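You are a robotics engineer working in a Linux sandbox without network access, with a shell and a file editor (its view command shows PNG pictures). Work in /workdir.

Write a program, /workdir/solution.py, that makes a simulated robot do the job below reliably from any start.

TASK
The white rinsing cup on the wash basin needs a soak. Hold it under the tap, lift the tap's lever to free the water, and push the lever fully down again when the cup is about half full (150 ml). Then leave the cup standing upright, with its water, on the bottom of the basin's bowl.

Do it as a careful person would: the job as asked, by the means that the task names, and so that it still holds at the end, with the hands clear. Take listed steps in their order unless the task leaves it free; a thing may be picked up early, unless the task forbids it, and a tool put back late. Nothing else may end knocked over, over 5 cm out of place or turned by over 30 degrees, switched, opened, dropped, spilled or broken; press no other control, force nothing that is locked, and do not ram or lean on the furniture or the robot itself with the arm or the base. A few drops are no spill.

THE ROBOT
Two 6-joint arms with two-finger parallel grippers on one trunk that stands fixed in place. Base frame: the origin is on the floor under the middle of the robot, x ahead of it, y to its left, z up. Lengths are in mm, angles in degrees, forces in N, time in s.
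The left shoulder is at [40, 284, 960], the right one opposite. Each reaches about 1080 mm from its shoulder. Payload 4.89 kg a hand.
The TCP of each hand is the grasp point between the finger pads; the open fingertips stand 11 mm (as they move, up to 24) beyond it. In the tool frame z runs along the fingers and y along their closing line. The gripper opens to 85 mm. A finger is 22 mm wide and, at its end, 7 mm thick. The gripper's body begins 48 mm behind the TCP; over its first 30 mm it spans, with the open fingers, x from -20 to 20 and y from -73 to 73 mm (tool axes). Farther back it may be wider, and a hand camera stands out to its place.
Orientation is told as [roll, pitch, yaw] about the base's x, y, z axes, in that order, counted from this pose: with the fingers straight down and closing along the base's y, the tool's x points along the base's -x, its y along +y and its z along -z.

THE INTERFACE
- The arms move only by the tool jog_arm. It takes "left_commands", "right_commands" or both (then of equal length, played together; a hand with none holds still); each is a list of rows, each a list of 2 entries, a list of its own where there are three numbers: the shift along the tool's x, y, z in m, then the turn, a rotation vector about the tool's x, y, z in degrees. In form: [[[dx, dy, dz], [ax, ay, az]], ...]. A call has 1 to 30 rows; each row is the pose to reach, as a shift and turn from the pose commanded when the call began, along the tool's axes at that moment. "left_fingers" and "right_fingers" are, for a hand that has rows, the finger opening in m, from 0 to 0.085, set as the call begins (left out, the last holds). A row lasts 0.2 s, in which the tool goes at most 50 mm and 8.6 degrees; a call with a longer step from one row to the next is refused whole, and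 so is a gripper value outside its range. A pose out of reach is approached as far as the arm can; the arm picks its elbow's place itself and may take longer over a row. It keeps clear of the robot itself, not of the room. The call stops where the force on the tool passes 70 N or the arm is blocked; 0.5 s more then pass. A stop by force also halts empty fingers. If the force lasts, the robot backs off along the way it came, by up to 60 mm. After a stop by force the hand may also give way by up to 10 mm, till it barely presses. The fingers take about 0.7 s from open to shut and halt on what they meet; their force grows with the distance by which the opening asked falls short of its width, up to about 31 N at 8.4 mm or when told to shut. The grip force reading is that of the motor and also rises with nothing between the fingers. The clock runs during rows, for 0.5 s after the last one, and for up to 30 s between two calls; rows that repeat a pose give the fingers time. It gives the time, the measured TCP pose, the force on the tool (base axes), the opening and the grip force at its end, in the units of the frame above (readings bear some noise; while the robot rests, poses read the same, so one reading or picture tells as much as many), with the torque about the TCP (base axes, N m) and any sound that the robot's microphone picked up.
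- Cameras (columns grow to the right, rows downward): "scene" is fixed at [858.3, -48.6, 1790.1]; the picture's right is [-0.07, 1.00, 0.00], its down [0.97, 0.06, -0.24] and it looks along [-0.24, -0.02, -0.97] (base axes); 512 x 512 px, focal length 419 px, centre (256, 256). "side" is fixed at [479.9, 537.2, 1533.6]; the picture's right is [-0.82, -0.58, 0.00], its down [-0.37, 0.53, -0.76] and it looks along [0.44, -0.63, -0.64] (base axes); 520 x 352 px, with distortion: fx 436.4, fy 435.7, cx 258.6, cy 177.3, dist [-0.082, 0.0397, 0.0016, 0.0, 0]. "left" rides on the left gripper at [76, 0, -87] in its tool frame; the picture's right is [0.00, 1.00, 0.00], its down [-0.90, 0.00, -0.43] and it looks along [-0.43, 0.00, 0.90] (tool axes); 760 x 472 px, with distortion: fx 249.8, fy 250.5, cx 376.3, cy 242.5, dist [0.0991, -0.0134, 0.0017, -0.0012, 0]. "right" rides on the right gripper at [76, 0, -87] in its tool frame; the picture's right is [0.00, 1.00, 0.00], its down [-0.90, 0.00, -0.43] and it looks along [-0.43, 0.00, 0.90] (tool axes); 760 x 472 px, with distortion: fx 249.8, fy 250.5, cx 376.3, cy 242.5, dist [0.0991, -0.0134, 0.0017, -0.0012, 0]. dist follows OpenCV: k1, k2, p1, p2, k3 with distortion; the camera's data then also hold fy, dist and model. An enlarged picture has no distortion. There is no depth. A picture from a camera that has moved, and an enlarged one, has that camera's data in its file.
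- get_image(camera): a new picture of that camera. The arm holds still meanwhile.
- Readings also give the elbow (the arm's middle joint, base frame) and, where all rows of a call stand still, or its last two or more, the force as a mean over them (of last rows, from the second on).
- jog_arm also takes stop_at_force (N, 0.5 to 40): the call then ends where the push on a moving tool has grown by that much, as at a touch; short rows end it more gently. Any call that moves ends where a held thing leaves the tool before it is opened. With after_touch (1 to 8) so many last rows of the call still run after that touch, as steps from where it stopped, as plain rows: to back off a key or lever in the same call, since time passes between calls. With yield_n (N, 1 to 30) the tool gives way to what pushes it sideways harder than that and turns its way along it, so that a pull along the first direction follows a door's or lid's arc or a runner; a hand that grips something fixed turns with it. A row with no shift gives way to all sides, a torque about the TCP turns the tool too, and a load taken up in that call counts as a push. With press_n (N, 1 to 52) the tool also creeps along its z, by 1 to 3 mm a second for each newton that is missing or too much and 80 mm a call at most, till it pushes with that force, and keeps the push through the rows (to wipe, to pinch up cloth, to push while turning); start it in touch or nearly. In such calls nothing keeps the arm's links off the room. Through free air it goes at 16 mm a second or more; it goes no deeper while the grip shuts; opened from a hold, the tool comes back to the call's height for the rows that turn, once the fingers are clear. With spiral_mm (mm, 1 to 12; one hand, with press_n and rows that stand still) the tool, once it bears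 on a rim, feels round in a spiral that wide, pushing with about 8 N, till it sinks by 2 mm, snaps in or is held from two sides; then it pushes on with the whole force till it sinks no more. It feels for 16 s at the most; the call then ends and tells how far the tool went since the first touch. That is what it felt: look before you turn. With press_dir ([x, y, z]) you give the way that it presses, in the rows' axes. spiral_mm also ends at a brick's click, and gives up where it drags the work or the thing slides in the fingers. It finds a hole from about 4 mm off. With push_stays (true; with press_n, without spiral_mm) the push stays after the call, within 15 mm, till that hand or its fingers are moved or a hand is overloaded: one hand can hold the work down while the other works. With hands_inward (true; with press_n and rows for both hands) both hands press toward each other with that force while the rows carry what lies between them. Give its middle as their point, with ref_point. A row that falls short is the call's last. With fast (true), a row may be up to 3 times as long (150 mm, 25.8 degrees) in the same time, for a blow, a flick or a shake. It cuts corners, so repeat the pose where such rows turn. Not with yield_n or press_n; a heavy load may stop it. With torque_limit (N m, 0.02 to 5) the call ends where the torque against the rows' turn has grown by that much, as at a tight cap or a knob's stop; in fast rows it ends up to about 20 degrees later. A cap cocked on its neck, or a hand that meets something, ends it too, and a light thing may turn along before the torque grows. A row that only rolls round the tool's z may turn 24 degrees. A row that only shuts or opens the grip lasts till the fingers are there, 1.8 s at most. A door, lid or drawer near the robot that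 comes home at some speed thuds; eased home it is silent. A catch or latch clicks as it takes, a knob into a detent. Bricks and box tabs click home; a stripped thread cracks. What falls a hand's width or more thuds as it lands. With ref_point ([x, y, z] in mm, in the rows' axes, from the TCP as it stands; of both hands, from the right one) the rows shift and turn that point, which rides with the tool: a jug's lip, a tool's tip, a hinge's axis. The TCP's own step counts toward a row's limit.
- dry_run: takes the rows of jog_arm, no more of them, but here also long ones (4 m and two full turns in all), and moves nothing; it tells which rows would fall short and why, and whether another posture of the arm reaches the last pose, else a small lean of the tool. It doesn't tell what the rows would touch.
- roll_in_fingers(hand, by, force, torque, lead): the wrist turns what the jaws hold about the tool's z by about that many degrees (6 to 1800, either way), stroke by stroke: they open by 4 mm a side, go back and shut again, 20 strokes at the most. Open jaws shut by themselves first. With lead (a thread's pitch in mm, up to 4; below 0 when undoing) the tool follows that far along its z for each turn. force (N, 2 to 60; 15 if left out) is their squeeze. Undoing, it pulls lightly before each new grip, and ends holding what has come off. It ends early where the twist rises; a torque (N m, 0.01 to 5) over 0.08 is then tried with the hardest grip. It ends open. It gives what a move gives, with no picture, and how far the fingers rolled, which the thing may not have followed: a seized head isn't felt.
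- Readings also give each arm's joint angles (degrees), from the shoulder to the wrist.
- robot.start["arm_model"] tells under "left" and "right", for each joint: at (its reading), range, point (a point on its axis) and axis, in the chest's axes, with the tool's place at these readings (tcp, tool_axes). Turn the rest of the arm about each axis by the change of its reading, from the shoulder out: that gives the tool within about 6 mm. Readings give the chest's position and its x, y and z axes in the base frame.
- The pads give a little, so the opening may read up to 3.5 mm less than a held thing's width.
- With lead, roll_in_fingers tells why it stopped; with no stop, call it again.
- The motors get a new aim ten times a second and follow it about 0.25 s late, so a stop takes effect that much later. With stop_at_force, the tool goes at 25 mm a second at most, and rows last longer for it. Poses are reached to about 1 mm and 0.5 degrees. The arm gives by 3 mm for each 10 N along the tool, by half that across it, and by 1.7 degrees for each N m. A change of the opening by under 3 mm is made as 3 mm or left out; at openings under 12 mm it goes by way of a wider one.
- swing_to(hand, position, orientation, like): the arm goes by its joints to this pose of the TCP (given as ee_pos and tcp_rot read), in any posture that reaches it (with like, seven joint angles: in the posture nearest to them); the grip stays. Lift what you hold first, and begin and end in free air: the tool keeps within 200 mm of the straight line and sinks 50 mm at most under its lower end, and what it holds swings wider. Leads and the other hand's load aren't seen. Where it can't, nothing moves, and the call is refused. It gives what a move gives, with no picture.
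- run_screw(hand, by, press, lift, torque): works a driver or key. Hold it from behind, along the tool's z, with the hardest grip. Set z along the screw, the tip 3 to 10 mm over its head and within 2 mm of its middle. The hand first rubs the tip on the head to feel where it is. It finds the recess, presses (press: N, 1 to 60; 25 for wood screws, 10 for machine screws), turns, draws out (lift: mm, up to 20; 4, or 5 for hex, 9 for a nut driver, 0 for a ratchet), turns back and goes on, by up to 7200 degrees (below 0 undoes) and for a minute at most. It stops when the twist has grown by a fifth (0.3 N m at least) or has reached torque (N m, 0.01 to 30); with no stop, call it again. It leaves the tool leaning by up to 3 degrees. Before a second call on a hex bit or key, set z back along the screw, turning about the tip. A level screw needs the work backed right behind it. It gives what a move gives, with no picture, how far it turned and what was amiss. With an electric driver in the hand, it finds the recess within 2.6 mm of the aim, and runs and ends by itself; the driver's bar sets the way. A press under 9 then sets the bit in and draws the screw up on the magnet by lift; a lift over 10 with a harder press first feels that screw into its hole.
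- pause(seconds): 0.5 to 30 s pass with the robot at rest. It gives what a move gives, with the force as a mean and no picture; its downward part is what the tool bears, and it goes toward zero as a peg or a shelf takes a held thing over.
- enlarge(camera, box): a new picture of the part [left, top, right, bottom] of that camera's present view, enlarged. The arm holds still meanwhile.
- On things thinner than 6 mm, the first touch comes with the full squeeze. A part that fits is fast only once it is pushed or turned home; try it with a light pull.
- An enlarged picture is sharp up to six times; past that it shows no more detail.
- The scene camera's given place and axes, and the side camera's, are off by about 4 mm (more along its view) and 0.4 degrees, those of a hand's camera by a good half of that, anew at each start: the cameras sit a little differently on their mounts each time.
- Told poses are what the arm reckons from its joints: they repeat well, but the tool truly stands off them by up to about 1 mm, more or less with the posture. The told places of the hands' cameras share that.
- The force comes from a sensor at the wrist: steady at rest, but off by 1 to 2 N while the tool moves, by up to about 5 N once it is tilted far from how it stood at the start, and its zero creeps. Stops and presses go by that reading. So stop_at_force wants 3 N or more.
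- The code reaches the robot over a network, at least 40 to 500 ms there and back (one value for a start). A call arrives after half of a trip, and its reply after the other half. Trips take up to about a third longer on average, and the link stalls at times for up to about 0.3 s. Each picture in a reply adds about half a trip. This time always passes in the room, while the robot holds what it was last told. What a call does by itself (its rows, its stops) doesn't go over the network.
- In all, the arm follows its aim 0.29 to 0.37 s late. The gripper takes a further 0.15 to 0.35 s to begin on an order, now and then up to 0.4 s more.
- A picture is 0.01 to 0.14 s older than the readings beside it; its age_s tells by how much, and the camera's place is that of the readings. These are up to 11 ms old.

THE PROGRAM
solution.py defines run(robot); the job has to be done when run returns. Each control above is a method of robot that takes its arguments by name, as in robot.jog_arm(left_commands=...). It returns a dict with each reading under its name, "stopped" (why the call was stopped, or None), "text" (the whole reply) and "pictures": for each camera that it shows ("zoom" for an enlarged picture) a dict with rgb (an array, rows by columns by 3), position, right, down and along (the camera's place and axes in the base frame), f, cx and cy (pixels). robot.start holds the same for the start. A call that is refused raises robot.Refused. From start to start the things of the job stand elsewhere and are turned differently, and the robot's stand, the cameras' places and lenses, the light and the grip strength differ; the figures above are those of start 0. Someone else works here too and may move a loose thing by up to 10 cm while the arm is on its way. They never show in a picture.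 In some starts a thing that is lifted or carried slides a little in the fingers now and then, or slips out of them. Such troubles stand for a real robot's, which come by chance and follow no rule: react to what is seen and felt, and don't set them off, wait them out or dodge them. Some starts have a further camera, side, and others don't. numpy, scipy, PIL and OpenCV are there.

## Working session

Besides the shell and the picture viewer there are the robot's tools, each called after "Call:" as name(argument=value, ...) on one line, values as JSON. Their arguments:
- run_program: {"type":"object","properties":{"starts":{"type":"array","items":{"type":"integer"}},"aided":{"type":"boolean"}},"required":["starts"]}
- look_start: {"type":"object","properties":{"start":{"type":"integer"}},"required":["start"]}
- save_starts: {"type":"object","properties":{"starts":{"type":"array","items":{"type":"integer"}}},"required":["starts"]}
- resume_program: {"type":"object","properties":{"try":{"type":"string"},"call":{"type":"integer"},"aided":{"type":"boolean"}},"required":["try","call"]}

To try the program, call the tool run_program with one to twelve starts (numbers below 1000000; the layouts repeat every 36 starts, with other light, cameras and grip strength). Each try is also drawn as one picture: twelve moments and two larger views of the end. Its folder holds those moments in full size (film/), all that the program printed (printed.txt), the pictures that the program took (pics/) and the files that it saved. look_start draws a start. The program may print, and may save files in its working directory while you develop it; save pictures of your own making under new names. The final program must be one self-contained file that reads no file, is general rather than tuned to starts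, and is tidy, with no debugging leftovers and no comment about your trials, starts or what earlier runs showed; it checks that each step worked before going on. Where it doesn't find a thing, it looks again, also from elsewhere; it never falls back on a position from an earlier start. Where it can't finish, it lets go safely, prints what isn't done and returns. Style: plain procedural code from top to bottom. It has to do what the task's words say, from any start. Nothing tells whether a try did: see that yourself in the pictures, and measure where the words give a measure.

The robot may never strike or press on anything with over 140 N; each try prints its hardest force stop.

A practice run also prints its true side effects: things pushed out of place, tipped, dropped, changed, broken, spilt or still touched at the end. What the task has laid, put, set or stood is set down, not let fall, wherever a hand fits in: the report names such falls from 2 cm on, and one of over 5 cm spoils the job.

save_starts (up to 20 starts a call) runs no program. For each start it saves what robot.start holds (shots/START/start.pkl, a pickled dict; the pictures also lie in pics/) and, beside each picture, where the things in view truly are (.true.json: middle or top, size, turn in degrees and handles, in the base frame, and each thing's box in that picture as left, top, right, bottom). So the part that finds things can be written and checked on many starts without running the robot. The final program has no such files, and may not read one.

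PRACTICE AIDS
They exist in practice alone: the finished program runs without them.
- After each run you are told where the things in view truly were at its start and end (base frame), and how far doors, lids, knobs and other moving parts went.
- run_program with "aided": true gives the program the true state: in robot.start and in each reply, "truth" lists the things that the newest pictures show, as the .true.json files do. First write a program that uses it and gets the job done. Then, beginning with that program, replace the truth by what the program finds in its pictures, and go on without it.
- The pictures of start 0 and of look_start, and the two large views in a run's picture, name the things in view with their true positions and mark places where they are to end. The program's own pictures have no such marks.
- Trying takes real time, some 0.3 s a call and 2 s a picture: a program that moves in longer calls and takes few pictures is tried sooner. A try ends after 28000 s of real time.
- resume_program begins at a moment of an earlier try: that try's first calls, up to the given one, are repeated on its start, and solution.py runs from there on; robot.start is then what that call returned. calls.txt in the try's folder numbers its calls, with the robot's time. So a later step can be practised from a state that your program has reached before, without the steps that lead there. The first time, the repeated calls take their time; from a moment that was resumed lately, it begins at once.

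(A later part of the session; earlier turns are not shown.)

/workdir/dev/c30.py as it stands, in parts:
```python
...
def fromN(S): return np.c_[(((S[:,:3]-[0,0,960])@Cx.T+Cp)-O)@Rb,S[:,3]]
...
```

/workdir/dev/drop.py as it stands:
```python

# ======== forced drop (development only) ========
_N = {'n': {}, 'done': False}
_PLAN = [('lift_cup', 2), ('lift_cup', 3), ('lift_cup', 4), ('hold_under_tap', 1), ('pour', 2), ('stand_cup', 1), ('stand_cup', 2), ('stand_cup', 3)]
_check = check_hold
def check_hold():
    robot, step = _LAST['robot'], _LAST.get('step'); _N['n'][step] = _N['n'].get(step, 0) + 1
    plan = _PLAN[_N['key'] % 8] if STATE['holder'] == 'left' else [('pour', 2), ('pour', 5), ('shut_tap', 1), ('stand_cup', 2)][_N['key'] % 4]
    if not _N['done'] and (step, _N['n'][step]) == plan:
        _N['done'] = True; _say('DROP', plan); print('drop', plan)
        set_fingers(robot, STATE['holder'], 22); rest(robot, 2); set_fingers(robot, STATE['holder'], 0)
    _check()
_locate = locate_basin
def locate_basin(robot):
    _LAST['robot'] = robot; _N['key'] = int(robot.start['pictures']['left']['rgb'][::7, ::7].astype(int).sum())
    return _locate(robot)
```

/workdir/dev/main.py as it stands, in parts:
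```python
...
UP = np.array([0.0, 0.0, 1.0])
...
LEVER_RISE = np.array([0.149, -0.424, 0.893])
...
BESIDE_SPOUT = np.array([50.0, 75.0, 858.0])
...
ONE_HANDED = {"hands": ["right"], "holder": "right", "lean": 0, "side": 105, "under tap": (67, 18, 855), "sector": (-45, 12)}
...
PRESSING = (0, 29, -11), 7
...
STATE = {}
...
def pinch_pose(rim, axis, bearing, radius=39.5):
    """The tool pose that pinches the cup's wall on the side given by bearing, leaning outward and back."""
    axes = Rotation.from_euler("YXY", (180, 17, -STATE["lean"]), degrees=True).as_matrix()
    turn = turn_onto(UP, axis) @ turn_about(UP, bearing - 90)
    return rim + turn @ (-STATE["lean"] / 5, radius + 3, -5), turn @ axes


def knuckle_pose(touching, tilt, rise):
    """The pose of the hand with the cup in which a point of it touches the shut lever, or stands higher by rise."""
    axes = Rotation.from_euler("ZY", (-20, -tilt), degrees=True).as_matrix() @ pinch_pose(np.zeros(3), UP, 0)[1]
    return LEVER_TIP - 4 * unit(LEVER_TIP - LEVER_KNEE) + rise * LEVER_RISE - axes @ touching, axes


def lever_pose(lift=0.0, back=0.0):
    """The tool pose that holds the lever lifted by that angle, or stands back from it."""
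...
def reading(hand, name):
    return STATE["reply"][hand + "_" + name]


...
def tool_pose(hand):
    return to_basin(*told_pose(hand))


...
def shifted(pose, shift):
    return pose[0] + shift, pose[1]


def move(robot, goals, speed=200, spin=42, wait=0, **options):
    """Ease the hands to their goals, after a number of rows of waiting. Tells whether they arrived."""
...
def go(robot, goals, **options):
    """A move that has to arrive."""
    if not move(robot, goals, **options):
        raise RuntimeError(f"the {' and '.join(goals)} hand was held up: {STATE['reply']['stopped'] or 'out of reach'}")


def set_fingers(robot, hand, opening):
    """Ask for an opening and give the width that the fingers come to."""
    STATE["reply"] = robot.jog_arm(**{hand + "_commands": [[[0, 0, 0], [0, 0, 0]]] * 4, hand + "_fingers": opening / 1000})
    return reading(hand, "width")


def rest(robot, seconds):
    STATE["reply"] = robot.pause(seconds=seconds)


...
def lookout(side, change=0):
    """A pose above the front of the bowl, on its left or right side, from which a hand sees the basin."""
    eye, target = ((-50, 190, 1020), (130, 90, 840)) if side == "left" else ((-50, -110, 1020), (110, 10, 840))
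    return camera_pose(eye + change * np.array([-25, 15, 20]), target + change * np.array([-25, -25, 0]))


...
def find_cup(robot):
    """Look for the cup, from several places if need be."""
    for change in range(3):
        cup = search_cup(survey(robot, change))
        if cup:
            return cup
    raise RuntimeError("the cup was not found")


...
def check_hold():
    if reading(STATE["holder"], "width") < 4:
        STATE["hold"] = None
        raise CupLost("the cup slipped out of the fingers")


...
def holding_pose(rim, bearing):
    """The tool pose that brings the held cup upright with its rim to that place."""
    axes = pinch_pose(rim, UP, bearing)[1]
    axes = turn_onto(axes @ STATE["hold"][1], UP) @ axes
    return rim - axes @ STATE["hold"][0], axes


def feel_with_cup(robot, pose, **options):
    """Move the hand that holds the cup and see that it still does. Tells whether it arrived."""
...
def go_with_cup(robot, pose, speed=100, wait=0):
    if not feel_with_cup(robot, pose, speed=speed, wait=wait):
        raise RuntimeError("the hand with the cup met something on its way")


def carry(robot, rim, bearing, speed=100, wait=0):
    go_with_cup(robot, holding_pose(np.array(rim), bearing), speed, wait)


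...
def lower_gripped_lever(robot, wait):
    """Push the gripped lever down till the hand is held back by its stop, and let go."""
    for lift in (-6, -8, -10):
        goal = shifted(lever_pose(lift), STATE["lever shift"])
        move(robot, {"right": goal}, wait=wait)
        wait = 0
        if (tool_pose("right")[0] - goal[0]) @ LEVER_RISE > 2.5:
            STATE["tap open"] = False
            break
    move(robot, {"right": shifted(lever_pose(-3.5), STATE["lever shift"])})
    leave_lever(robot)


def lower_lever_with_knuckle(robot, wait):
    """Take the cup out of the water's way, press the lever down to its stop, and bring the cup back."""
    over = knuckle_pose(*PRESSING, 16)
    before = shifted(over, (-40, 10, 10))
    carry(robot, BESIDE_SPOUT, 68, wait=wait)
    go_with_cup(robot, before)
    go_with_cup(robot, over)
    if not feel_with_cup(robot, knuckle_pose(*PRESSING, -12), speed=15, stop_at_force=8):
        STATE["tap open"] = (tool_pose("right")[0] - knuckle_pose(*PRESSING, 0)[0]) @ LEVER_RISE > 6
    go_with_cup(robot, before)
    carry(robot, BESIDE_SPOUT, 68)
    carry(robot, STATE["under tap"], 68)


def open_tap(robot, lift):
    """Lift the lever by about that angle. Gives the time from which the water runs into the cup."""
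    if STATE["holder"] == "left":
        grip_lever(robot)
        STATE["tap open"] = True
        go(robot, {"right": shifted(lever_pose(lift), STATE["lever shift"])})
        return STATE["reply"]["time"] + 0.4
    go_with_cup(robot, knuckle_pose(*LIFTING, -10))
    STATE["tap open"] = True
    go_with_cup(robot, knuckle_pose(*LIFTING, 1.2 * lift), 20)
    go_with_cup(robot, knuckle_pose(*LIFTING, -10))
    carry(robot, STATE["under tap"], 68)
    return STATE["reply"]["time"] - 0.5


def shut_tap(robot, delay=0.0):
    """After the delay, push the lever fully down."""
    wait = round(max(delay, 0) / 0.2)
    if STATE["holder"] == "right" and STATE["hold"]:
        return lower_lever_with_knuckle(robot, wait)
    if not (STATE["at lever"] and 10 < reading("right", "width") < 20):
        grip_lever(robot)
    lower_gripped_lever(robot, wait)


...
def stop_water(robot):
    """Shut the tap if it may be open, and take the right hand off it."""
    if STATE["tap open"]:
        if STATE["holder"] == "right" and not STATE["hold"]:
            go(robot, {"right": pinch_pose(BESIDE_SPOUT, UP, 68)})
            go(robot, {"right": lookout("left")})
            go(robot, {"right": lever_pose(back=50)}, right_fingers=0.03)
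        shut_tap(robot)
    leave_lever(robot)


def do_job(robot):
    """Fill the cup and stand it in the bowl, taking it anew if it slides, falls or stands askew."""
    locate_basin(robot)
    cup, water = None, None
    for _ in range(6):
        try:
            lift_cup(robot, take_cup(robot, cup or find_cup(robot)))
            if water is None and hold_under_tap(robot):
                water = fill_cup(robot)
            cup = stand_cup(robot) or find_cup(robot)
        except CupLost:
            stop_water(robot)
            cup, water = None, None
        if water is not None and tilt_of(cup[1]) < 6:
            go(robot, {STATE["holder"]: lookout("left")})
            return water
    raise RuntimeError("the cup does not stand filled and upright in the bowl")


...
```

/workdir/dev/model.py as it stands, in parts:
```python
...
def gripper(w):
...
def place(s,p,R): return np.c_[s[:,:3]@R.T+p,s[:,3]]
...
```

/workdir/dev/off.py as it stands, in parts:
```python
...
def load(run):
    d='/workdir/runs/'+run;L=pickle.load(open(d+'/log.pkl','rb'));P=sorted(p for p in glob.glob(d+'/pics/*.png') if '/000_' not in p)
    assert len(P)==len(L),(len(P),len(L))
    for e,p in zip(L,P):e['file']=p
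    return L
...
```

Call:
run_program(starts=[0,1,2,4,5,6,7,8,16,52,88,124], aided=true)

```text
start 0: the program ran to its end; ended at 80 s after 50 calls; force stops 0; side effects: tooth cup tipped; spilled 10 ml or g; tooth cup was dropped, not set down; something was spilt; rinsing cup was let fall 7 cm into its place; picture: runs/026_start0/film.png
truly, at the start (base frame, mm): rinsing cup middle [986.0, 34.0, 868.0], turned 20.0 degrees; wash basin top [805.0, -47.0, 677.0], turned -90.0 degrees; foot spray can cap middle [483.0, -327.0, 745.0], turned -70.0 degrees; hair oil spray spray button middle [437.0, -299.0, 759.0], slid to -0.0 (shut 0.0, open 5.0); face wash bottle pump middle [980.0, -217.0, 1048.0], slid to -0.0 (shut 0.0, open 14.0)
truly, at the end (base frame, mm): rinsing cup middle [815.0, -93.0, 720.0], turned 18.0 degrees; wash basin top [805.0, -47.0, 677.0], turned -90.0 degrees; basin tap lever middle [984.0, -34.0, 914.0], turned to 0.0 degrees (shut 0.0, open 26.0); face wash bottle pump middle [980.0, -217.0, 1048.0], slid to -0.0 (shut 0.0, open 14.0); basin tap heat collar middle [988.0, -43.0, 889.0], turned to -2.6 degrees (shut -45.0, open 45.0); face wash bottle middle [986.0, -214.0, 920.0], turned -58.0 degrees; foot spray can cap middle [483.0, -327.0, 745.0], turned -70.0 degrees
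truly, parts that move: hair oil spray spray button slides from 0 (shut) to 5 (open) mm: -0 at the start, -0 to -0 on the way, -0 at the end; face wash bottle pump slides from 0 (shut) to 14 (open) mm: -0 at the start, -0 to -0 on the way, -0 at the end; basin tap lever turns from 0 (shut) to 26 (open) degrees: -0 at the start, -0 to 5.1 on the way, 0 at the end; basin tap heat collar turns from -45 (shut) to 45 (open) degrees: 0 at the start, -2.6 to 0 on the way, -2.6 at the end
drop ('pour', 2)
Not done: the cup was not found.

start 1: the program ran to its end; ended at 90 s after 76 calls; force stops 0; side effects: none; picture: runs/026_start1/film.png
truly, at the start (base frame, mm): rinsing cup middle [993.0, 129.0, 868.0], turned -101.0 degrees; wash basin top [805.0, 3.0, 677.0], turned -90.0 degrees; foot spray can cap middle [483.0, -277.0, 745.0], turned -70.0 degrees; hair oil spray spray button middle [437.0, -249.0, 759.0], slid to -0.0 (shut 0.0, open 5.0); body spray can cap middle [410.0, -284.0, 713.0], turned 105.0 degrees; face mist bottle spray button middle [545.0, -412.0, 724.0], slid to -0.0 (shut 0.0, open 5.0); talc spray can cap middle [461.0, -359.0, 696.0], turned -90.0 degrees; toothbrush middle [545.0, -302.0, 664.0], turned 165.0 degrees; toothbrush middle [514.0, -314.0, 664.0], turned -123.0 degrees; toothbrush middle [565.0, -326.0, 664.0], turned 94.0 degrees; face wash bottle pump middle [980.0, -167.0, 1048.0], slid to -0.0 (shut 0.0, open 14.0); sheen spray can cap middle [300.0, -279.0, 735.0], turned 155.0 degrees; toothbrush middle [516.0, -346.0, 664.0], turned -50.0 degrees; toothbrush middle [548.0, -354.0, 664.0], turned 22.0 degrees; foot spray can middle [483.0, -277.0, 649.0], turned -70.0 degrees; setting spray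 can cap middle [456.0, -470.0, 719.0], turned -130.0 degrees
truly, at the end (base frame, mm): rinsing cup middle [805.0, 3.0, 724.0], turned -132.0 degrees; wash basin top [805.0, 3.0, 677.0], turned -90.0 degrees; basin tap lever middle [984.0, 16.0, 914.0], turned to 0.0 degrees (shut 0.0, open 26.0); basin tap heat collar middle [988.0, 7.0, 889.0], turned to -1.9 degrees (shut -45.0, open 45.0); face wash bottle middle [986.0, -164.0, 920.0], turned -58.0 degrees; face wash bottle pump middle [980.0, -167.0, 1048.0], slid to -0.0 (shut 0.0, open 14.0)
truly, parts that move: hair oil spray spray button slides from 0 (shut) to 5 (open) mm: -0 at the start, -0 to -0 on the way, -0 at the end; face mist bottle spray button slides from 0 (shut) to 5 (open) mm: -0 at the start, -0 to -0 on the way, -0 at the end; face wash bottle pump slides from 0 (shut) to 14 (open) mm: -0 at the start, -0 to -0 on the way, -0 at the end; basin tap lever turns from 0 (shut) to 26 (open) degrees: -0 at the start, -0 to 5.3 on the way, 0 at the end; basin tap heat collar turns from -45 (shut) to 45 (open) degrees: 0 at the start, -1.9 to 0 on the way, -1.9 at the end
drop ('stand_cup', 2)
Done: the tap is shut and the cup stands in the bowl with about 147 ml.

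start 2: the program ran to its end; ended at 41 s after 30 calls; force stops 0; side effects: tooth cup tipped; tooth cup was dropped, not set down; rinsing cup was let fall 8 cm into its place; picture: runs/026_start2/film.png
truly, at the start (base frame, mm): rinsing cup middle [979.0, 147.0, 867.0], turned 30.0 degrees; wash basin top [805.0, -47.0, 677.0], turned -90.0 degrees; foot spray can cap middle [483.0, -327.0, 745.0], turned -70.0 degrees; face wash bottle pump middle [980.0, -217.0, 1048.0], slid to -0.0 (shut 0.0, open 14.0); hair oil spray spray button middle [437.0, -299.0, 759.0], slid to -0.0 (shut 0.0, open 5.0); face mist bottle spray button middle [545.0, -462.0, 724.0], slid to -0.0 (shut 0.0, open 5.0); face wash bottle middle [986.0, -214.0, 920.0], turned -58.0 degrees; toothbrush middle [565.0, -376.0, 664.0], turned 94.0 degrees; toothbrush middle [545.0, -352.0, 664.0], turned 165.0 degrees; talc spray can cap middle [461.0, -409.0, 696.0], turned -90.0 degrees; body spray can cap middle [410.0, -334.0, 713.0], turned 105.0 degrees; toothbrush middle [548.0, -404.0, 664.0], turned 22.0 degrees; toothbrush middle [514.0, -364.0, 664.0], turned -123.0 degrees; toothbrush middle [516.0, -396.0, 664.0], turned -50.0 degrees; setting spray can cap middle [456.0, -520.0, 719.0], turned -130.0 degrees
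truly, at the end (base frame, mm): rinsing cup middle [805.0, -96.0, 720.0], turned 11.0 degrees; wash basin top [805.0, -47.0, 677.0], turned -90.0 degrees; basin tap lever middle [985.0, -34.0, 914.0], turned to -0.0 degrees (shut 0.0, open 26.0); basin tap heat collar middle [988.0, -43.0, 889.0], turned to 0.0 degrees (shut -45.0, open 45.0); face wash bottle middle [986.0, -214.0, 920.0], turned -58.0 degrees; face wash bottle pump middle [980.0, -217.0, 1048.0], slid to -0.0 (shut 0.0, open 14.0)
truly, parts that move: face wash bottle pump slides from 0 (shut) to 14 (open) mm: -0 at the start, -0 to -0 on the way, -0 at the end; hair oil spray spray button slides from 0 (shut) to 5 (open) mm: -0 at the start, -0 to -0 on the way, -0 at the end; face mist bottle spray button slides from 0 (shut) to 5 (open) mm: -0 at the start, -0 to -0 on the way, -0 at the end; basin tap lever turns from 0 (shut) to 26 (open) degrees: -0 at the start, -0 to -0 on the way, -0 at the end; basin tap heat collar turns from -45 (shut) to 45 (open) degrees: 0 at the start, 0 to 0 on the way, 0 at the end
drop ('stand_cup', 3)
Not done: the left and right hand was held up: stopped in row 6 (left hand): the held thing left the tool; the commanded pose is now the measured one.

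start 4: the program ran to its end; ended at 91 s after 63 calls; force stops 0; side effects: tooth cup tipped; spilled 12 ml or g; tooth cup was dropped, not set down; something was spilt; rinsing cup was let fall 8 cm into its place; picture: runs/026_start4/film.png
truly, at the start (base frame, mm): rinsing cup middle [998.0, 167.0, 868.0], turned -86.0 degrees; wash basin top [805.0, 3.0, 677.0], turned -90.0 degrees; hair oil spray spray button middle [437.0, -249.0, 759.0], slid to -0.0 (shut 0.0, open 5.0); foot spray can cap middle [483.0, -277.0, 745.0], turned -70.0 degrees; body spray can cap middle [410.0, -284.0, 713.0], turned 105.0 degrees; sheen spray can cap middle [300.0, -279.0, 735.0], turned 155.0 degrees; face mist bottle spray button middle [545.0, -412.0, 724.0], slid to -0.0 (shut 0.0, open 5.0)
truly, at the end (base frame, mm): rinsing cup middle [806.0, -9.0, 716.0], turned -35.0 degrees; wash basin top [805.0, 3.0, 677.0], turned -90.0 degrees; basin tap lever middle [984.0, 16.0, 914.0], turned to -0.0 degrees (shut 0.0, open 26.0); face wash bottle pump middle [980.0, -167.0, 1048.0], slid to -0.0 (shut 0.0, open 14.0); basin tap heat collar middle [988.0, 7.0, 889.0], turned to -1.6 degrees (shut -45.0, open 45.0); face wash bottle middle [986.0, -164.0, 920.0], turned -58.0 degrees; foot spray can cap middle [483.0, -277.0, 745.0], turned -70.0 degrees
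truly, parts that move: hair oil spray spray button slides from 0 (shut) to 5 (open) mm: -0 at the start, -0 to -0 on the way, -0 at the end; face mist bottle spray button slides from 0 (shut) to 5 (open) mm: -0 at the start, -0 to -0 on the way, -0 at the end; basin tap lever turns from 0 (shut) to 26 (open) degrees: -0 at the start, -0 to 4.9 on the way, -0 at the end; basin tap heat collar turns from -45 (shut) to 45 (open) degrees: 0 at the start, -1.6 to 0.2 on the way, -1.6 at the end; face wash bottle pump slides from 0 (shut) to 14 (open) mm: -0 at the start, -0 to -0 on the way, -0 at the end; basin stop valve turns from 0 (shut) to 90 (open) degrees: 90 at the start, 90 to 90 on the way, 90 at the end
drop ('stand_cup', 1)
Not done: the cup was not found.

start 5: the program ran to its end; ended at 110 s after 83 calls; force stops 0; side effects: tooth cup was dropped, not set down; rinsing cup was let fall 7 cm into its place; picture: runs/026_start5/film.png
truly, at the start (base frame, mm): rinsing cup middle [958.0, 164.0, 867.0], turned 85.0 degrees; wash basin top [805.0, 3.0, 677.0], turned -90.0 degrees; face wash bottle pump middle [980.0, -167.0, 1048.0], slid to -0.0 (shut 0.0, open 14.0); foot spray can cap middle [483.0, -277.0, 745.0], turned -70.0 degrees; hair oil spray spray button middle [437.0, -249.0, 759.0], slid to -0.0 (shut 0.0, open 5.0); face mist bottle spray button middle [545.0, -412.0, 724.0], slid to -0.0 (shut 0.0, open 5.0); face wash bottle middle [986.0, -164.0, 920.0], turned -58.0 degrees
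truly, at the end (base frame, mm): rinsing cup middle [805.0, 5.0, 724.0], turned 88.0 degrees; wash basin top [805.0, 3.0, 677.0], turned -90.0 degrees; basin tap lever middle [984.0, 16.0, 914.0], turned to -0.0 degrees (shut 0.0, open 26.0); basin tap heat collar middle [988.0, 7.0, 889.0], turned to -1.1 degrees (shut -45.0, open 45.0); face wash bottle middle [986.0, -164.0, 920.0], turned -58.0 degrees; face wash bottle pump middle [980.0, -167.0, 1048.0], slid to -0.0 (shut 0.0, open 14.0)
truly, parts that move: face wash bottle pump slides from 0 (shut) to 14 (open) mm: -0 at the start, -0 to -0 on the way, -0 at the end; hair oil spray spray button slides from 0 (shut) to 5 (open) mm: -0 at the start, -0 to -0 on the way, -0 at the end; face mist bottle spray button slides from 0 (shut) to 5 (open) mm: -0 at the start, -0 to -0 on the way, -0 at the end; basin tap lever turns from 0 (shut) to 26 (open) degrees: -0 at the start, -0 to 5.1 on the way, -0 at the end; basin tap heat collar turns from -45 (shut) to 45 (open) degrees: 0 at the start, -1.1 to 0.2 on the way, -1.1 at the end; basin stop valve turns from 0 (shut) to 90 (open) degrees: 90 at the start, 90 to 90 on the way, 90 at the end
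drop ('lift_cup', 4)
Done: the tap is shut and the cup stands in the bowl with about 149 ml.

start 6: the program ran to its end; ended at 57 s after 33 calls; force stops 0; side effects: tooth cup tipped; tooth cup was dropped, not set down; rinsing cup was let fall 8 cm into its place; picture: runs/026_start6/film.png
truly, at the start (base frame, mm): rinsing cup middle [977.0, 74.0, 868.0], turned -74.0 degrees; wash basin top [805.0, -97.0, 677.0], turned -90.0 degrees; hair oil spray spray button middle [438.0, -349.0, 759.0], slid to -0.0 (shut 0.0, open 5.0); foot spray can cap middle [483.0, -377.0, 745.0], turned -70.0 degrees; body spray can cap middle [410.0, -384.0, 713.0], turned 105.0 degrees; sheen spray can cap middle [301.0, -379.0, 735.0], turned 155.0 degrees; talc spray can cap middle [461.0, -459.0, 696.0], turned -90.0 degrees; face mist bottle spray button middle [545.0, -512.0, 724.0], slid to -0.0 (shut 0.0, open 5.0); toothbrush middle [545.0, -401.0, 664.0], turned 165.0 degrees; toothbrush middle [514.0, -414.0, 664.0], turned -123.0 degrees
truly, at the end (base frame, mm): rinsing cup middle [775.0, -86.0, 721.0], turned -82.0 degrees; wash basin top [805.0, -97.0, 677.0], turned -90.0 degrees; basin tap lever middle [985.0, -83.0, 914.0], turned to -0.0 degrees (shut 0.0, open 26.0); face wash bottle pump middle [980.0, -267.0, 1048.0], slid to -0.0 (shut 0.0, open 14.0); basin tap heat collar middle [988.0, -93.0, 889.0], turned to 0.0 degrees (shut -45.0, open 45.0); face wash bottle middle [986.0, -264.0, 920.0], turned -58.0 degrees; foot spray can cap middle [483.0, -377.0, 745.0], turned -70.0 degrees
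truly, parts that move: hair oil spray spray button slides from 0 (shut) to 5 (open) mm: -0 at the start, -0 to -0 on the way, -0 at the end; face mist bottle spray button slides from 0 (shut) to 5 (open) mm: -0 at the start, -0 to -0 on the way, -0 at the end; basin tap lever turns from 0 (shut) to 26 (open) degrees: -0 at the start, -0 to -0 on the way, -0 at the end; basin tap heat collar turns from -45 (shut) to 45 (open) degrees: 0 at the start, 0 to 0 on the way, 0 at the end; face wash bottle pump slides from 0 (shut) to 14 (open) mm: -0 at the start, -0 to -0 on the way, -0 at the end; basin stop valve turns from 0 (shut) to 90 (open) degrees: 90 at the start, 90 to 90 on the way, 90 at the end
drop ('hold_under_tap', 1)
Not done: the cup was not found.

start 7: the program ran to its end; ended at 84 s after 50 calls; force stops 0; side effects: tooth cup tipped; spilled 4 ml or g; tooth cup was dropped, not set down; something was spilt; rinsing cup was let fall 5 cm into its place; picture: runs/026_start7/film.png
truly, at the start (base frame, mm): rinsing cup middle [999.0, 52.0, 868.0], turned -156.0 degrees; wash basin top [805.0, -47.0, 677.0], turned -90.0 degrees; face wash bottle pump middle [980.0, -217.0, 1048.0], slid to -0.0 (shut 0.0, open 14.0); foot spray can cap middle [483.0, -327.0, 745.0], turned -70.0 degrees; hair oil spray spray button middle [437.0, -299.0, 759.0], slid to -0.0 (shut 0.0, open 5.0); face wash bottle middle [986.0, -214.0, 920.0], turned -58.0 degrees; face mist bottle spray button middle [545.0, -462.0, 724.0], slid to -0.0 (shut 0.0, open 5.0)
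truly, at the end (base frame, mm): rinsing cup middle [823.0, -73.0, 717.0], turned -148.0 degrees; wash basin top [805.0, -47.0, 677.0], turned -90.0 degrees; basin tap lever middle [984.0, -34.0, 914.0], turned to -0.0 degrees (shut 0.0, open 26.0); face wash bottle pump middle [980.0, -217.0, 1048.0], slid to -0.0 (shut 0.0, open 14.0); basin tap heat collar middle [988.0, -43.0, 889.0], turned to -2.5 degrees (shut -45.0, open 45.0); face wash bottle middle [986.0, -214.0, 920.0], turned -58.0 degrees; foot spray can cap middle [483.0, -327.0, 745.0], turned -70.0 degrees
truly, parts that move: face wash bottle pump slides from 0 (shut) to 14 (open) mm: -0 at the start, -0 to -0 on the way, -0 at the end; hair oil spray spray button slides from 0 (shut) to 5 (open) mm: -0 at the start, -0 to -0 on the way, -0 at the end; face mist bottle spray button slides from 0 (shut) to 5 (open) mm: -0 at the start, -0 to -0 on the way, -0 at the end; basin tap lever turns from 0 (shut) to 26 (open) degrees: -0 at the start, -0 to 5.2 on the way, -0 at the end; basin tap heat collar turns from -45 (shut) to 45 (open) degrees: 0 at the start, -2.5 to 0 on the way, -2.5 at the end
drop ('pour', 2)
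Not done: the cup was not found.

start 8: the program ran to its end; ended at 53 s after 31 calls; force stops 0; side effects: tooth cup tipped; tooth cup was dropped, not set down; rinsing cup was let fall 8 cm into its place; picture: runs/026_start8/film.png
truly, at the start (base frame, mm): rinsing cup middle [1000.0, 75.0, 868.0], turned 8.0 degrees; wash basin top [805.0, -47.0, 677.0], turned -90.0 degrees; hair oil spray spray button middle [437.0, -299.0, 759.0], slid to -0.0 (shut 0.0, open 5.0); foot spray can cap middle [483.0, -327.0, 745.0], turned -70.0 degrees; body spray can cap middle [410.0, -334.0, 713.0], turned 105.0 degrees
truly, at the end (base frame, mm): rinsing cup middle [801.0, -65.0, 717.0], turned -19.0 degrees; wash basin top [805.0, -47.0, 677.0], turned -90.0 degrees; basin tap lever middle [985.0, -34.0, 914.0], turned to -0.0 degrees (shut 0.0, open 26.0); face wash bottle pump middle [980.0, -217.0, 1048.0], slid to -0.0 (shut 0.0, open 14.0); basin tap heat collar middle [988.0, -43.0, 889.0], turned to 0.0 degrees (shut -45.0, open 45.0); face wash bottle middle [986.0, -214.0, 920.0], turned -58.0 degrees; foot spray can cap middle [483.0, -327.0, 745.0], turned -70.0 degrees
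truly, parts that move: hair oil spray spray button slides from 0 (shut) to 5 (open) mm: -0 at the start, -0 to -0 on the way, -0 at the end; basin tap lever turns from 0 (shut) to 26 (open) degrees: -0 at the start, -0 to -0 on the way, -0 at the end; basin tap heat collar turns from -45 (shut) to 45 (open) degrees: 0 at the start, 0 to 0 on the way, 0 at the end; face wash bottle pump slides from 0 (shut) to 14 (open) mm: -0 at the start, -0 to -0 on the way, -0 at the end
drop ('hold_under_tap', 1)
Not done: the cup was not found.

start 16: the program ran to its end; ended at 103 s after 48 calls; force stops 0; side effects: tooth cup tipped; tooth cup was dropped, not set down; rinsing cup was let fall 8 cm into its place; picture: runs/026_start16/film.png
truly, at the start (base frame, mm): rinsing cup middle [678.0, -706.0, 868.0], turned -82.0 degrees; wash basin top [501.0, -638.0, 677.0], turned -135.0 degrees
truly, at the end (base frame, mm): rinsing cup middle [496.0, -629.0, 718.0], turned -137.0 degrees; wash basin top [501.0, -638.0, 677.0], turned -135.0 degrees; basin tap lever middle [636.0, -755.0, 914.0], turned to 1.3 degrees (shut 0.0, open 26.0); basin tap heat collar middle [633.0, -764.0, 889.0], turned to -4.8 degrees (shut -45.0, open 45.0); face wash bottle pump middle [504.0, -881.0, 1048.0], slid to -0.0 (shut 0.0, open 14.0); face wash bottle middle [510.0, -883.0, 920.0], turned -103.0 degrees
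truly, parts that move: basin tap lever turns from 0 (shut) to 26 (open) degrees: -0 at the start, -0 to 5.5 on the way, 1.3 at the end; basin tap heat collar turns from -45 (shut) to 45 (open) degrees: -0 at the start, -5.2 to 0.5 on the way, -4.8 at the end; face wash bottle pump slides from 0 (shut) to 14 (open) mm: -0 at the start, -0 to -0 on the way, -0 at the end
drop ('pour', 5)
Not done: the right hand was held up: stopped in row 23 (right hand): the arm was blocked; the commanded pose is now the measured one.
While letting go: the right hand was held up: stopped in row 23 (right hand): the arm was blocked; the commanded pose is now the measured one.
While letting go: the right hand was held up: stopped in row 5 (right hand): the arm was blocked; the commanded pose is now the measured one.

start 52: the program ran to its end; ended at 103 s after 47 calls; force stops 0; side effects: tooth cup tipped; tooth cup was dropped, not set down; rinsing cup was let fall 7 cm into its place; picture: runs/026_start52/film.png
truly, at the start (base frame, mm): rinsing cup middle [678.0, -706.0, 868.0], turned -82.0 degrees; wash basin top [501.0, -638.0, 677.0], turned -135.0 degrees
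truly, at the end (base frame, mm): rinsing cup middle [482.0, -658.0, 717.0], turned 175.0 degrees; wash basin top [501.0, -638.0, 677.0], turned -135.0 degrees; basin tap lever middle [636.0, -755.0, 914.0], turned to 1.6 degrees (shut 0.0, open 26.0); basin tap heat collar middle [633.0, -764.0, 889.0], turned to -4.8 degrees (shut -45.0, open 45.0); face wash bottle middle [510.0, -883.0, 920.0], turned -103.0 degrees; face wash bottle pump middle [504.0, -881.0, 1048.0], slid to -0.0 (shut 0.0, open 14.0)
truly, parts that move: basin tap lever turns from 0 (shut) to 26 (open) degrees: -0 at the start, -0 to 5.7 on the way, 1.6 at the end; basin tap heat collar turns from -45 (shut) to 45 (open) degrees: -0 at the start, -5.2 to 1.1 on the way, -4.8 at the end; face wash bottle pump slides from 0 (shut) to 14 (open) mm: -0 at the start, -0 to -0 on the way, -0 at the end; basin stop valve turns from 0 (shut) to 90 (open) degrees: 90 at the start, 90 to 90 on the way, 90 at the end
drop ('pour', 5)
Not done: the right hand was held up: stopped in row 23 (right hand): the arm was blocked; the commanded pose is now the measured one.
While letting go: the right hand was held up: stopped in row 6 (right hand): the arm was blocked; the commanded pose is now the measured one.
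While letting go: the right hand was held up: stopped in row 2 (right hand): the arm was blocked; the commanded pose is now the measured one.

start 88: the program ran to its end; ended at 111 s after 58 calls; force stops 0; side effects: tooth cup tipped; tooth cup was dropped, not set down; rinsing cup was let fall 9 cm into its place; picture: runs/026_start88/film.png
truly, at the start (base frame, mm): rinsing cup middle [678.0, -706.0, 868.0], turned -82.0 degrees; wash basin top [501.0, -638.0, 677.0], turned -135.0 degrees; hair oil spray spray button middle [63.0, -555.0, 759.0], slid to -0.0 (shut 0.0, open 5.0)
truly, at the end (base frame, mm): rinsing cup middle [494.0, -640.0, 716.0], turned -57.0 degrees; wash basin top [501.0, -638.0, 677.0], turned -135.0 degrees; basin tap lever middle [637.0, -755.0, 914.0], turned to 1.4 degrees (shut 0.0, open 26.0); basin tap heat collar middle [633.0, -764.0, 889.0], turned to -4.1 degrees (shut -45.0, open 45.0); face wash bottle pump middle [504.0, -881.0, 1048.0], slid to -0.0 (shut 0.0, open 14.0); face wash bottle middle [510.0, -883.0, 920.0], turned -103.0 degrees
truly, parts that move: hair oil spray spray button slides from 0 (shut) to 5 (open) mm: -0 at the start, -0 to -0 on the way, -0 at the end; basin tap lever turns from 0 (shut) to 26 (open) degrees: -0 at the start, -0 to 5.2 on the way, 1.4 at the end; basin tap heat collar turns from -45 (shut) to 45 (open) degrees: -0 at the start, -4.8 to 1.1 on the way, -4.1 at the end; face wash bottle pump slides from 0 (shut) to 14 (open) mm: -0 at the start, -0 to -0 on the way, -0 at the end
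drop ('shut_tap', 1)
Not done: the right hand was held up: stopped in row 23 (right hand): the arm was blocked; the commanded pose is now the measured one.
While letting go: the right hand was held up: stopped in row 5 (right hand): the arm was blocked; the commanded pose is now the measured one.
While letting go: the right hand was held up: stopped in row 2 (right hand): the arm was blocked; the commanded pose is now the measured one.

start 124: the program ran to its end; ended at 110 s after 47 calls; force stops 0; side effects: tooth cup tipped; tooth cup was dropped, not set down; rinsing cup was let fall 9 cm into its place; picture: runs/026_start124/film.png
truly, at the start (base frame, mm): rinsing cup middle [678.0, -706.0, 868.0], turned -82.0 degrees; wash basin top [501.0, -638.0, 677.0], turned -135.0 degrees
truly, at the end (base frame, mm): rinsing cup middle [523.0, -638.0, 717.0], turned -64.0 degrees; wash basin top [501.0, -638.0, 677.0], turned -135.0 degrees; basin tap lever middle [637.0, -756.0, 915.0], turned to 5.4 degrees (shut 0.0, open 26.0); basin tap heat collar middle [633.0, -764.0, 889.0], turned to 1.1 degrees (shut -45.0, open 45.0); face wash bottle pump middle [504.0, -881.0, 1048.0], slid to -0.0 (shut 0.0, open 14.0); face wash bottle middle [510.0, -883.0, 920.0], turned -103.0 degrees
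truly, parts that move: basin tap lever turns from 0 (shut) to 26 (open) degrees: -0 at the start, -0 to 5.4 on the way, 5.4 at the end; basin tap heat collar turns from -45 (shut) to 45 (open) degrees: -0 at the start, -0 to 1.1 on the way, 1.1 at the end; face wash bottle pump slides from 0 (shut) to 14 (open) mm: -0 at the start, -0 to -0 on the way, -0 at the end
drop ('shut_tap', 1)
Not done: the right hand was held up: stopped in row 23 (right hand): the arm was blocked; the commanded pose is now the measured one.
While letting go: the right hand was held up: stopped in row 23 (right hand): the arm was blocked; the commanded pose is now the measured one.
While letting go: the right hand was held up: stopped in row 23 (right hand): the arm was blocked; the commanded pose is now the measured one.
Not done: the tap may still be open.
```

```bash
cd /workdir; cp dev/main.py solution.py
grep -v 'fit_cup n1' runs/026_start2/debug.txt | sed -n '/== lift_cup/,$p' | cut -c1-250 | head -40
```

```text
== lift_cup
#12 t16.5 jog L [162.3, 236.7, 910.4] F[0.0, -0.3, 1.4] w9.2 cup ([168.0, 196.0, 867.0], 2) lever -0.0 collar 0.0 
#13 t17.9 jog L [155.6, 236.7, 925.4] F[-0.1, -0.1, 0.7] w9.2 cup ([162.0, 196.0, 882.0], 2) lever -0.0 collar 0.0 
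#15 t21.4 jog L [41.6, 140.3, 924.5] F[-0.4, 0.0, 1.2] w8.0 cup ([45.0, 104.0, 868.0], 10) lever -0.0 collar 0.0 
#16 t24.0 jog L [29.6, 53.6, 854.7] F[-0.6, -0.7, 1.3] w8.0 cup ([25.0, 17.0, 798.0], 10) lever -0.0 collar 0.0 
== hold_under_tap
    fit_cup n2 rim [ 19.23  14.06 859.03] tilt 0.5 q 0.13 0.20s
    fit_cup n2 rim [ 20.06  10.77 844.47] tilt 9.9 q 0.52 err [-0.61 -0.17 -0.69] true tilt 10 0.11s
== stand_cup
#19 t25.8 jog R [32.5, -47.8, 969.5] F[-0.5, -1.2, -2.6] w85.2 cup ([25.0, 17.0, 798.0], 10) lever -0.0 collar 0.0 
#20 t27.2 jog L [29.9, 59.3, 862.1] F[-1.0, -0.8, 1.0] w8.0 cup ([19.0, 15.0, 811.0], 0) lever -0.0 collar 0.0 
    fit_cup n2 rim [ 19.71  14.96 858.28] tilt 0.4 q 0.54 err [-0.14 -0.08 -0.59] true tilt 0 0.19s
    fit_cup n2 rim [ 19.52  14.76 858.27] tilt 0.4 q 0.54 err [-0.19 -0.3  -0.6 ] true tilt 0 0.11s
    fit_fixture drain_outline [-0.2  -0.46  0.32  0.08] q 0.62 0.02s
#23 t30.5 jog L [16.3, 42.1, 801.2] F[-2.0, -1.2, 1.3] w8.0 cup ([0.0, 0.0, 750.0], 0) lever -0.0 collar 0.0 
    fit_cup n2 rim [  0.09  -0.05 797.83] tilt 0.1 q 0.52 err [-0.8  -0.38 -0.04] true tilt 0 0.16s
    fit_cup n2 rim [ -0.27   0.19 798.09] tilt 0.3 q 0.52 err [-0.88 -0.25  0.22] true tilt 0 0.11s
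#26 t32.2 jog L [15.6, 41.4, 794.4] F[-1.9, -1.1, 1.1] w8.0 cup ([-1.0, -1.0, 744.0], 0) lever -0.0 collar 0.0 
DROP ('stand_cup', 3)
#27 t34.2 jog L [15.6, 41.4, 794.4] F[-1.8, -1.0, 1.8] w22.0 cup ([1.0, 1.0, 724.0], 6) lever -0.0 collar 0.0 
#28 t36.8 pau L [15.6, 41.4, 794.4] F[-2.0, -1.0, 1.6] w22.0 R [32.5, -47.7, 969.5] F[-0.9, -0.5, -2.8] w85.2 cup ([1.0, 1.0, 724.0], 6) lever -0.0 collar 0.0 
#29 t38.8 jog L [15.7, 41.5, 793.2] F[-1.7, -0.9, 1.9] w3.2 cup ([-9.0, -23.0, 752.0], 27) lever -0.0 collar 0.0 
== find_cup
#30 t40.7 jog L [38.7, 131.2, 954.1] F[-0.3, -0.2, 0.7] w0.0 R [32.6, -47.7, 969.4] F[-0.8, -0.9, -2.9] w85.2 cup ([0.0, -48.0, 720.0], 70) lever -0.0 collar 0.0 STOP stopped in row 6 (left hand): the held thing left the tool; the commanded pose is n
== let_go
```

```bash
cd /workdir; sed -n '/DROP/,$p' runs/026_start16/debug.txt | sed 's/L \[-7[^R]*//' | cut -c1-200 | head -40; ls runs/026_start16/film
```

```text
DROP ('pour', 5)
#29 t51.3 jog R [80.8, 55.7, 853.6] F[0.2, -0.1, 0.0] w21.5 cup ([-9.9, 2.8, 718.0], 74) lever 5.5 collar 0.5 
#30 t53.9 pau R [80.8, 55.7, 853.6] F[0.0, -0.2, -0.1] w21.5 cup ([-9.9, 2.8, 718.0], 74) lever 5.5 collar 0.5 
#31 t55.8 jog R [80.8, 55.3, 853.1] F[0.1, 0.1, 0.3] w0.0 cup ([-9.9, 2.8, 718.0], 74) lever 5.5 collar 0.5 
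#32 t57.1 jog R [65.6, 115.3, 853.3] F[-0.4, -0.2, -0.2] w0.0 cup ([-9.9, 2.8, 718.0], 74) lever 5.5 collar 0.5 
#33 t59.0 jog R [40.4, 140.1, 970.8] F[-0.8, 0.9, -1.1] w0.0 cup ([-9.9, 2.8, 718.0], 74) lever 5.5 collar 0.5 
#34 t64.8 jog R [138.4, 28.4, 984.6] F[1.3, 2.1, -0.4] w29.9 cup ([-9.9, 2.8, 718.0], 74) lever 5.5 collar 0.5 STOP stopped in row 23 (right hand): the arm was blocked; the commanded pose is now the m
== let_go
#35 t70.3 jog R [66.4, 114.1, 852.9] F[-0.5, -0.3, 0.0] w29.9 cup ([-9.9, 2.8, 718.0], 74) lever 5.5 collar 0.5 
#36 t72.2 jog R [40.8, 138.9, 970.4] F[-1.0, 1.0, -1.0] w29.9 cup ([-9.9, 2.8, 718.0], 74) lever 5.5 collar 0.5 
#37 t78.0 jog R [138.6, 27.2, 983.7] F[1.0, 2.0, -0.6] w29.9 cup ([-9.9, 2.8, 718.0], 74) lever 5.5 collar 0.5 STOP stopped in row 23 (right hand): the arm was blocked; the commanded pose is now the m
#38 t83.5 jog R [65.8, 114.2, 853.0] F[-0.5, -0.2, 0.0] w29.9 cup ([-9.9, 2.8, 718.0], 74) lever 5.5 collar 0.5 
#39 t85.4 jog R [40.5, 139.1, 970.5] F[-0.3, 1.0, -1.3] w29.9 cup ([-9.9, 2.8, 718.0], 74) lever 5.5 collar 0.5 
#40 t90.7 jog R [138.5, 27.0, 984.0] F[1.3, 2.1, -0.5] w29.9 cup ([-9.9, 2.8, 718.0], 74) lever 5.5 collar 0.5 
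== shut_tap
== grip_lever
    fit_fixture tap_outline [-0.87 -1.47  0.51  0.01] q 0.30 0.10s
#42 t93.6 jog R [160.0, 47.0, 944.3] F[1.3, 1.5, -0.6] w29.9 cup ([-9.9, 2.8, 718.0], 74) lever 5.5 collar 0.5 
#43 t95.7 jog R [159.5, 47.1, 944.3] F[0.1, 2.4, 2.0] w13.3 cup ([-9.9, 2.8, 718.0], 74) lever 4.4 collar -4.3 
#44 t96.8 jog R [158.8, 50.1, 940.2] F[-1.0, 2.6, 1.6] w13.3 cup ([-9.9, 2.8, 718.0], 74) lever -0.0 collar -4.2 
#45 t97.9 jog R [157.6, 50.1, 939.8] F[-5.4, 1.2, 6.8] w13.3 cup ([-9.9, 2.8, 718.0], 74) lever -0.0 collar -5.2 
#46 t99.0 jog R [158.5, 49.3, 941.0] F[0.6, 3.9, 0.2] w12.8 cup ([-9.9, 2.8, 718.0], 74) lever 1.2 collar -4.8 
#47 t100.9 jog R [159.2, 48.6, 941.2] F[0.9, 2.0, -0.8] w29.6 cup ([-9.9, 2.8, 718.0], 74) lever 1.3 collar -4.8 
#48 t103.1 jog R [138.4, 27.5, 984.2] F[1.2, 1.6, -1.2] w29.6 cup ([-9.9, 2.8, 718.0], 74) lever 1.3 collar -4.8 STOP stopped in row 5 (right hand): the arm was blocked; the commanded pose is now the 
00_0s.png
01_13s.png
02_19s.png
03_30s.png
04_42s.png
05_48s.png
06_59s.png
07_65s.png
08_78s.png
09_91s.png
10_97s.png
11_103s.png
```

```bash
cd /workdir/dev; cat > c44.py <<'E'
from c34 import *
import off
from off import load,STATE,ONE_HANDED,lookout
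from main import lever_pose as LP
L=load('026_start16');print(L[-1]['n'],L[-1]['r']['right_joint angles'],L[-1]['r']['right_elbow']);print(np.array(AM['right']['range']).tolist())
GO=gripper(30);q=[-39,30,90,110,90,0]
def show(p,R,q):
    pn,Rn=toN(p,R);q,e=ik('right',pn,Rn,q);A=fromN(arm('right',q));g=place(GO,p,R);i=np.argmax(A[:,0]+A[:,3]);j=np.argmin(A[:,1]-A[:,3])
    print(p.round(),R[:,2].round(2),'q',q.round(),f'e {e:.0f} armX {A[i,0]+A[i,3]:.0f} ymin {A[j,1]-A[j,3]:.0f} at {A[j,:3].round()} bottle {gap(np.vstack([A,g]),BOTTLE):.0f}');return q
a,b=lookout('left'),LP(back=50);rv=Rot.from_matrix(a[1].T@b[1]).as_rotvec()
for s in np.linspace(0,1,6):q=show(a[0]+s*(b[0]-a[0]),a[1]@Rot.from_rotvec(rv*s).as_matrix(),q)
for k in(35,25,0):q=show(*LP(back=k),q)
E
python c44.py
```

```text
16 [2.4, 19.4, 959.9]
[329.56 305.24 956.69] [329.3, 304.9, 956.5]
41 [-52.6, 14.6, 0.0, 114.9, 153.5, 61.8, -105.4] [131.0, -501.0, 1371.0]
[[-170.0, 170.0], [-95.0, 112.0], [0.0, 0.0], [2.0, 164.0], [-66.0, 273.0], [-170.0, 170.0], [-175.0, 175.0]]
[ 41. 140. 971.] [ 0.35 -0.19 -0.92] q [-23.  14. 109. 138. 107.  49.] e 0 armX 28 ymin -147 at [-391.  -89. 1382.] bottle 267
[ 60. 117. 973.] [ 0.47 -0.12 -0.87] q [-26.  13. 115. 153. 104.  19.] e 0 armX 28 ymin -156 at [-395.  -98. 1384.] bottle 236
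[ 80.  95. 976.] [ 0.56 -0.   -0.83] q [-32.  12. 120. 164.  96. -12.] e 0 armX 36 ymin -166 at [-396. -108. 1385.] bottle 198
[100.  72. 979.] [ 0.58  0.15 -0.8 ] q [-40.  12. 122. 170.  84. -42.] e 0 armX 52 ymin -177 at [-393. -119. 1385.] bottle 163
[119.  50. 981.] [ 0.53  0.29 -0.79] q [-47.  13. 120. 166.  71. -73.] e 0 armX 78 ymin -208 at [ -98. -166. 1120.] bottle 106
[139.  28. 984.] [ 0.44  0.4  -0.8 ] q [ -52.   15.  115.  154.   62. -105.] e 0 armX 112 ymin -247 at [ -75. -205. 1138.] bottle 39
[145.  34. 972.] [ 0.44  0.4  -0.8 ] q [ -52.   17.  114.  156.   62. -104.] e 0 armX 119 ymin -243 at [ -67. -201. 1125.] bottle 39
[150.  38. 964.] [ 0.44  0.4  -0.8 ] q [ -51.   18.  114.  157.   63. -104.] e 0 armX 123 ymin -240 at [ -61. -198. 1117.] bottle 41
[160.  48. 944.] [ 0.44  0.4  -0.8 ] q [ -50.   22.  113.  160.   63. -102.] e 0 armX 134 ymin -232 at [ -46. -190. 1096.] bottle 45
```

View /workdir/runs/026_start16/film/07_65s.png

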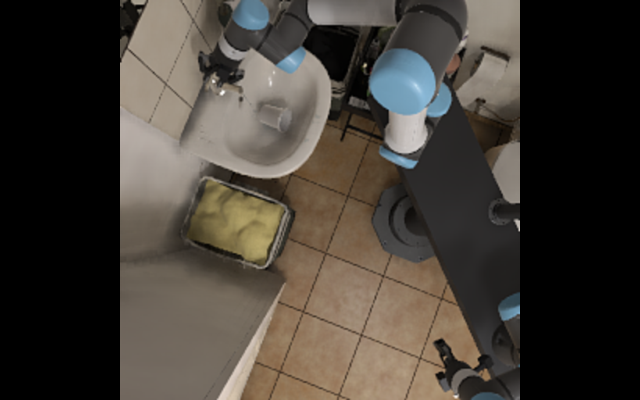

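```bash
cd /workdir/dev; python - <<'E'
s=open('main.py').read()
def rep(a,b,n=1):
    global s
    assert s.count(a)==n,(a,s.count(a));s=s.replace(a,b)
rep('''    if reading(STATE["holder"], "width") < 4:
''','''    if STATE["hold"] and reading(STATE["holder"], "width") < 4:
''')
rep('''def carry(robot, rim, bearing, speed=100, wait=0):
    go_with_cup(robot, holding_pose(np.array(rim), bearing), speed, wait)
''','''def carry(robot, rim, bearing, speed=100):
    go_with_cup(robot, holding_pose(np.array(rim), bearing), speed)
''')
rep('''    move(robot, {"right": shifted(lever_pose(-3.5), STATE["lever shift"])})
''','')
a=s.index('def lower_lever_with_knuckle');b=s.index('def open_tap')
s=s[:a]+'''def lower_lever_with_knuckle(robot, wait):
    """Take the hand out of the water's way, press the lever down to its stop, and bring the cup back."""
    beside, over = pinch_pose(BESIDE_SPOUT, UP, 68), knuckle_pose(*PRESSING, 16)
    before = shifted(over, (-40, 10, 10))
    go_with_cup(robot, beside, wait=wait)
    if not STATE["hold"]:
        set_fingers(robot, "right", 8)
    go_with_cup(robot, before)
    go_with_cup(robot, over)
    if not feel_with_cup(robot, knuckle_pose(*PRESSING, -12), speed=15, stop_at_force=8):
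        STATE["tap open"] = (tool_pose("right")[0] - knuckle_pose(*PRESSING, 0)[0]) @ LEVER_RISE > 6
    go_with_cup(robot, before)
    go_with_cup(robot, beside)
    if STATE["hold"]:
        carry(robot, STATE["under tap"], 68)


'''+s[b:]
rep('''    if STATE["holder"] == "right" and STATE["hold"]:
        return lower_lever_with_knuckle(robot, wait)
''','''    if STATE["holder"] == "right":
        return lower_lever_with_knuckle(robot, wait)
''')
rep('''        if STATE["holder"] == "right" and not STATE["hold"]:
            go(robot, {"right": pinch_pose(BESIDE_SPOUT, UP, 68)})
            go(robot, {"right": lookout("left")})
            go(robot, {"right": lever_pose(back=50)}, right_fingers=0.03)
''','')
rep('''        except CupLost:
            stop_water(robot)
''','''        except CupLost:
            stop_water(robot)
            set_fingers(robot, STATE["holder"], 36)
''')
rep('raise RuntimeError("the cup was not found")','raise RuntimeError("the cup was not found standing on the ledge or in the bowl")')
open('main.py','w').write(s)
d=open('drop.py').read()
d=d.replace("set_fingers(robot, STATE['holder'], 22); rest(robot, 2); set_fingers(robot, STATE['holder'], 0)","set_fingers(robot, STATE['holder'], 22); rest(robot, 2); STATE['reply'][STATE['holder'] + '_width'] = 0")
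d=d.replace("_PLAN = [('lift_cup', 2), ('lift_cup', 3), ('lift_cup', 4), ('hold_under_tap', 1), ('pour', 2), ('stand_cup', 1), ('stand_cup', 2), ('stand_cup', 3)]","_PLAN = [('lift_cup', 2), ('lift_cup', 2), ('lift_cup', 4), ('lift_cup', 4), ('pour', 2), ('stand_cup', 2), ('stand_cup', 2), ('stand_cup', 3)]")
open('drop.py','w').write(d)
E
python -c "import main" && cat main.py wrap.py drop.py > ../solution.py
```

```text
(no output)
```

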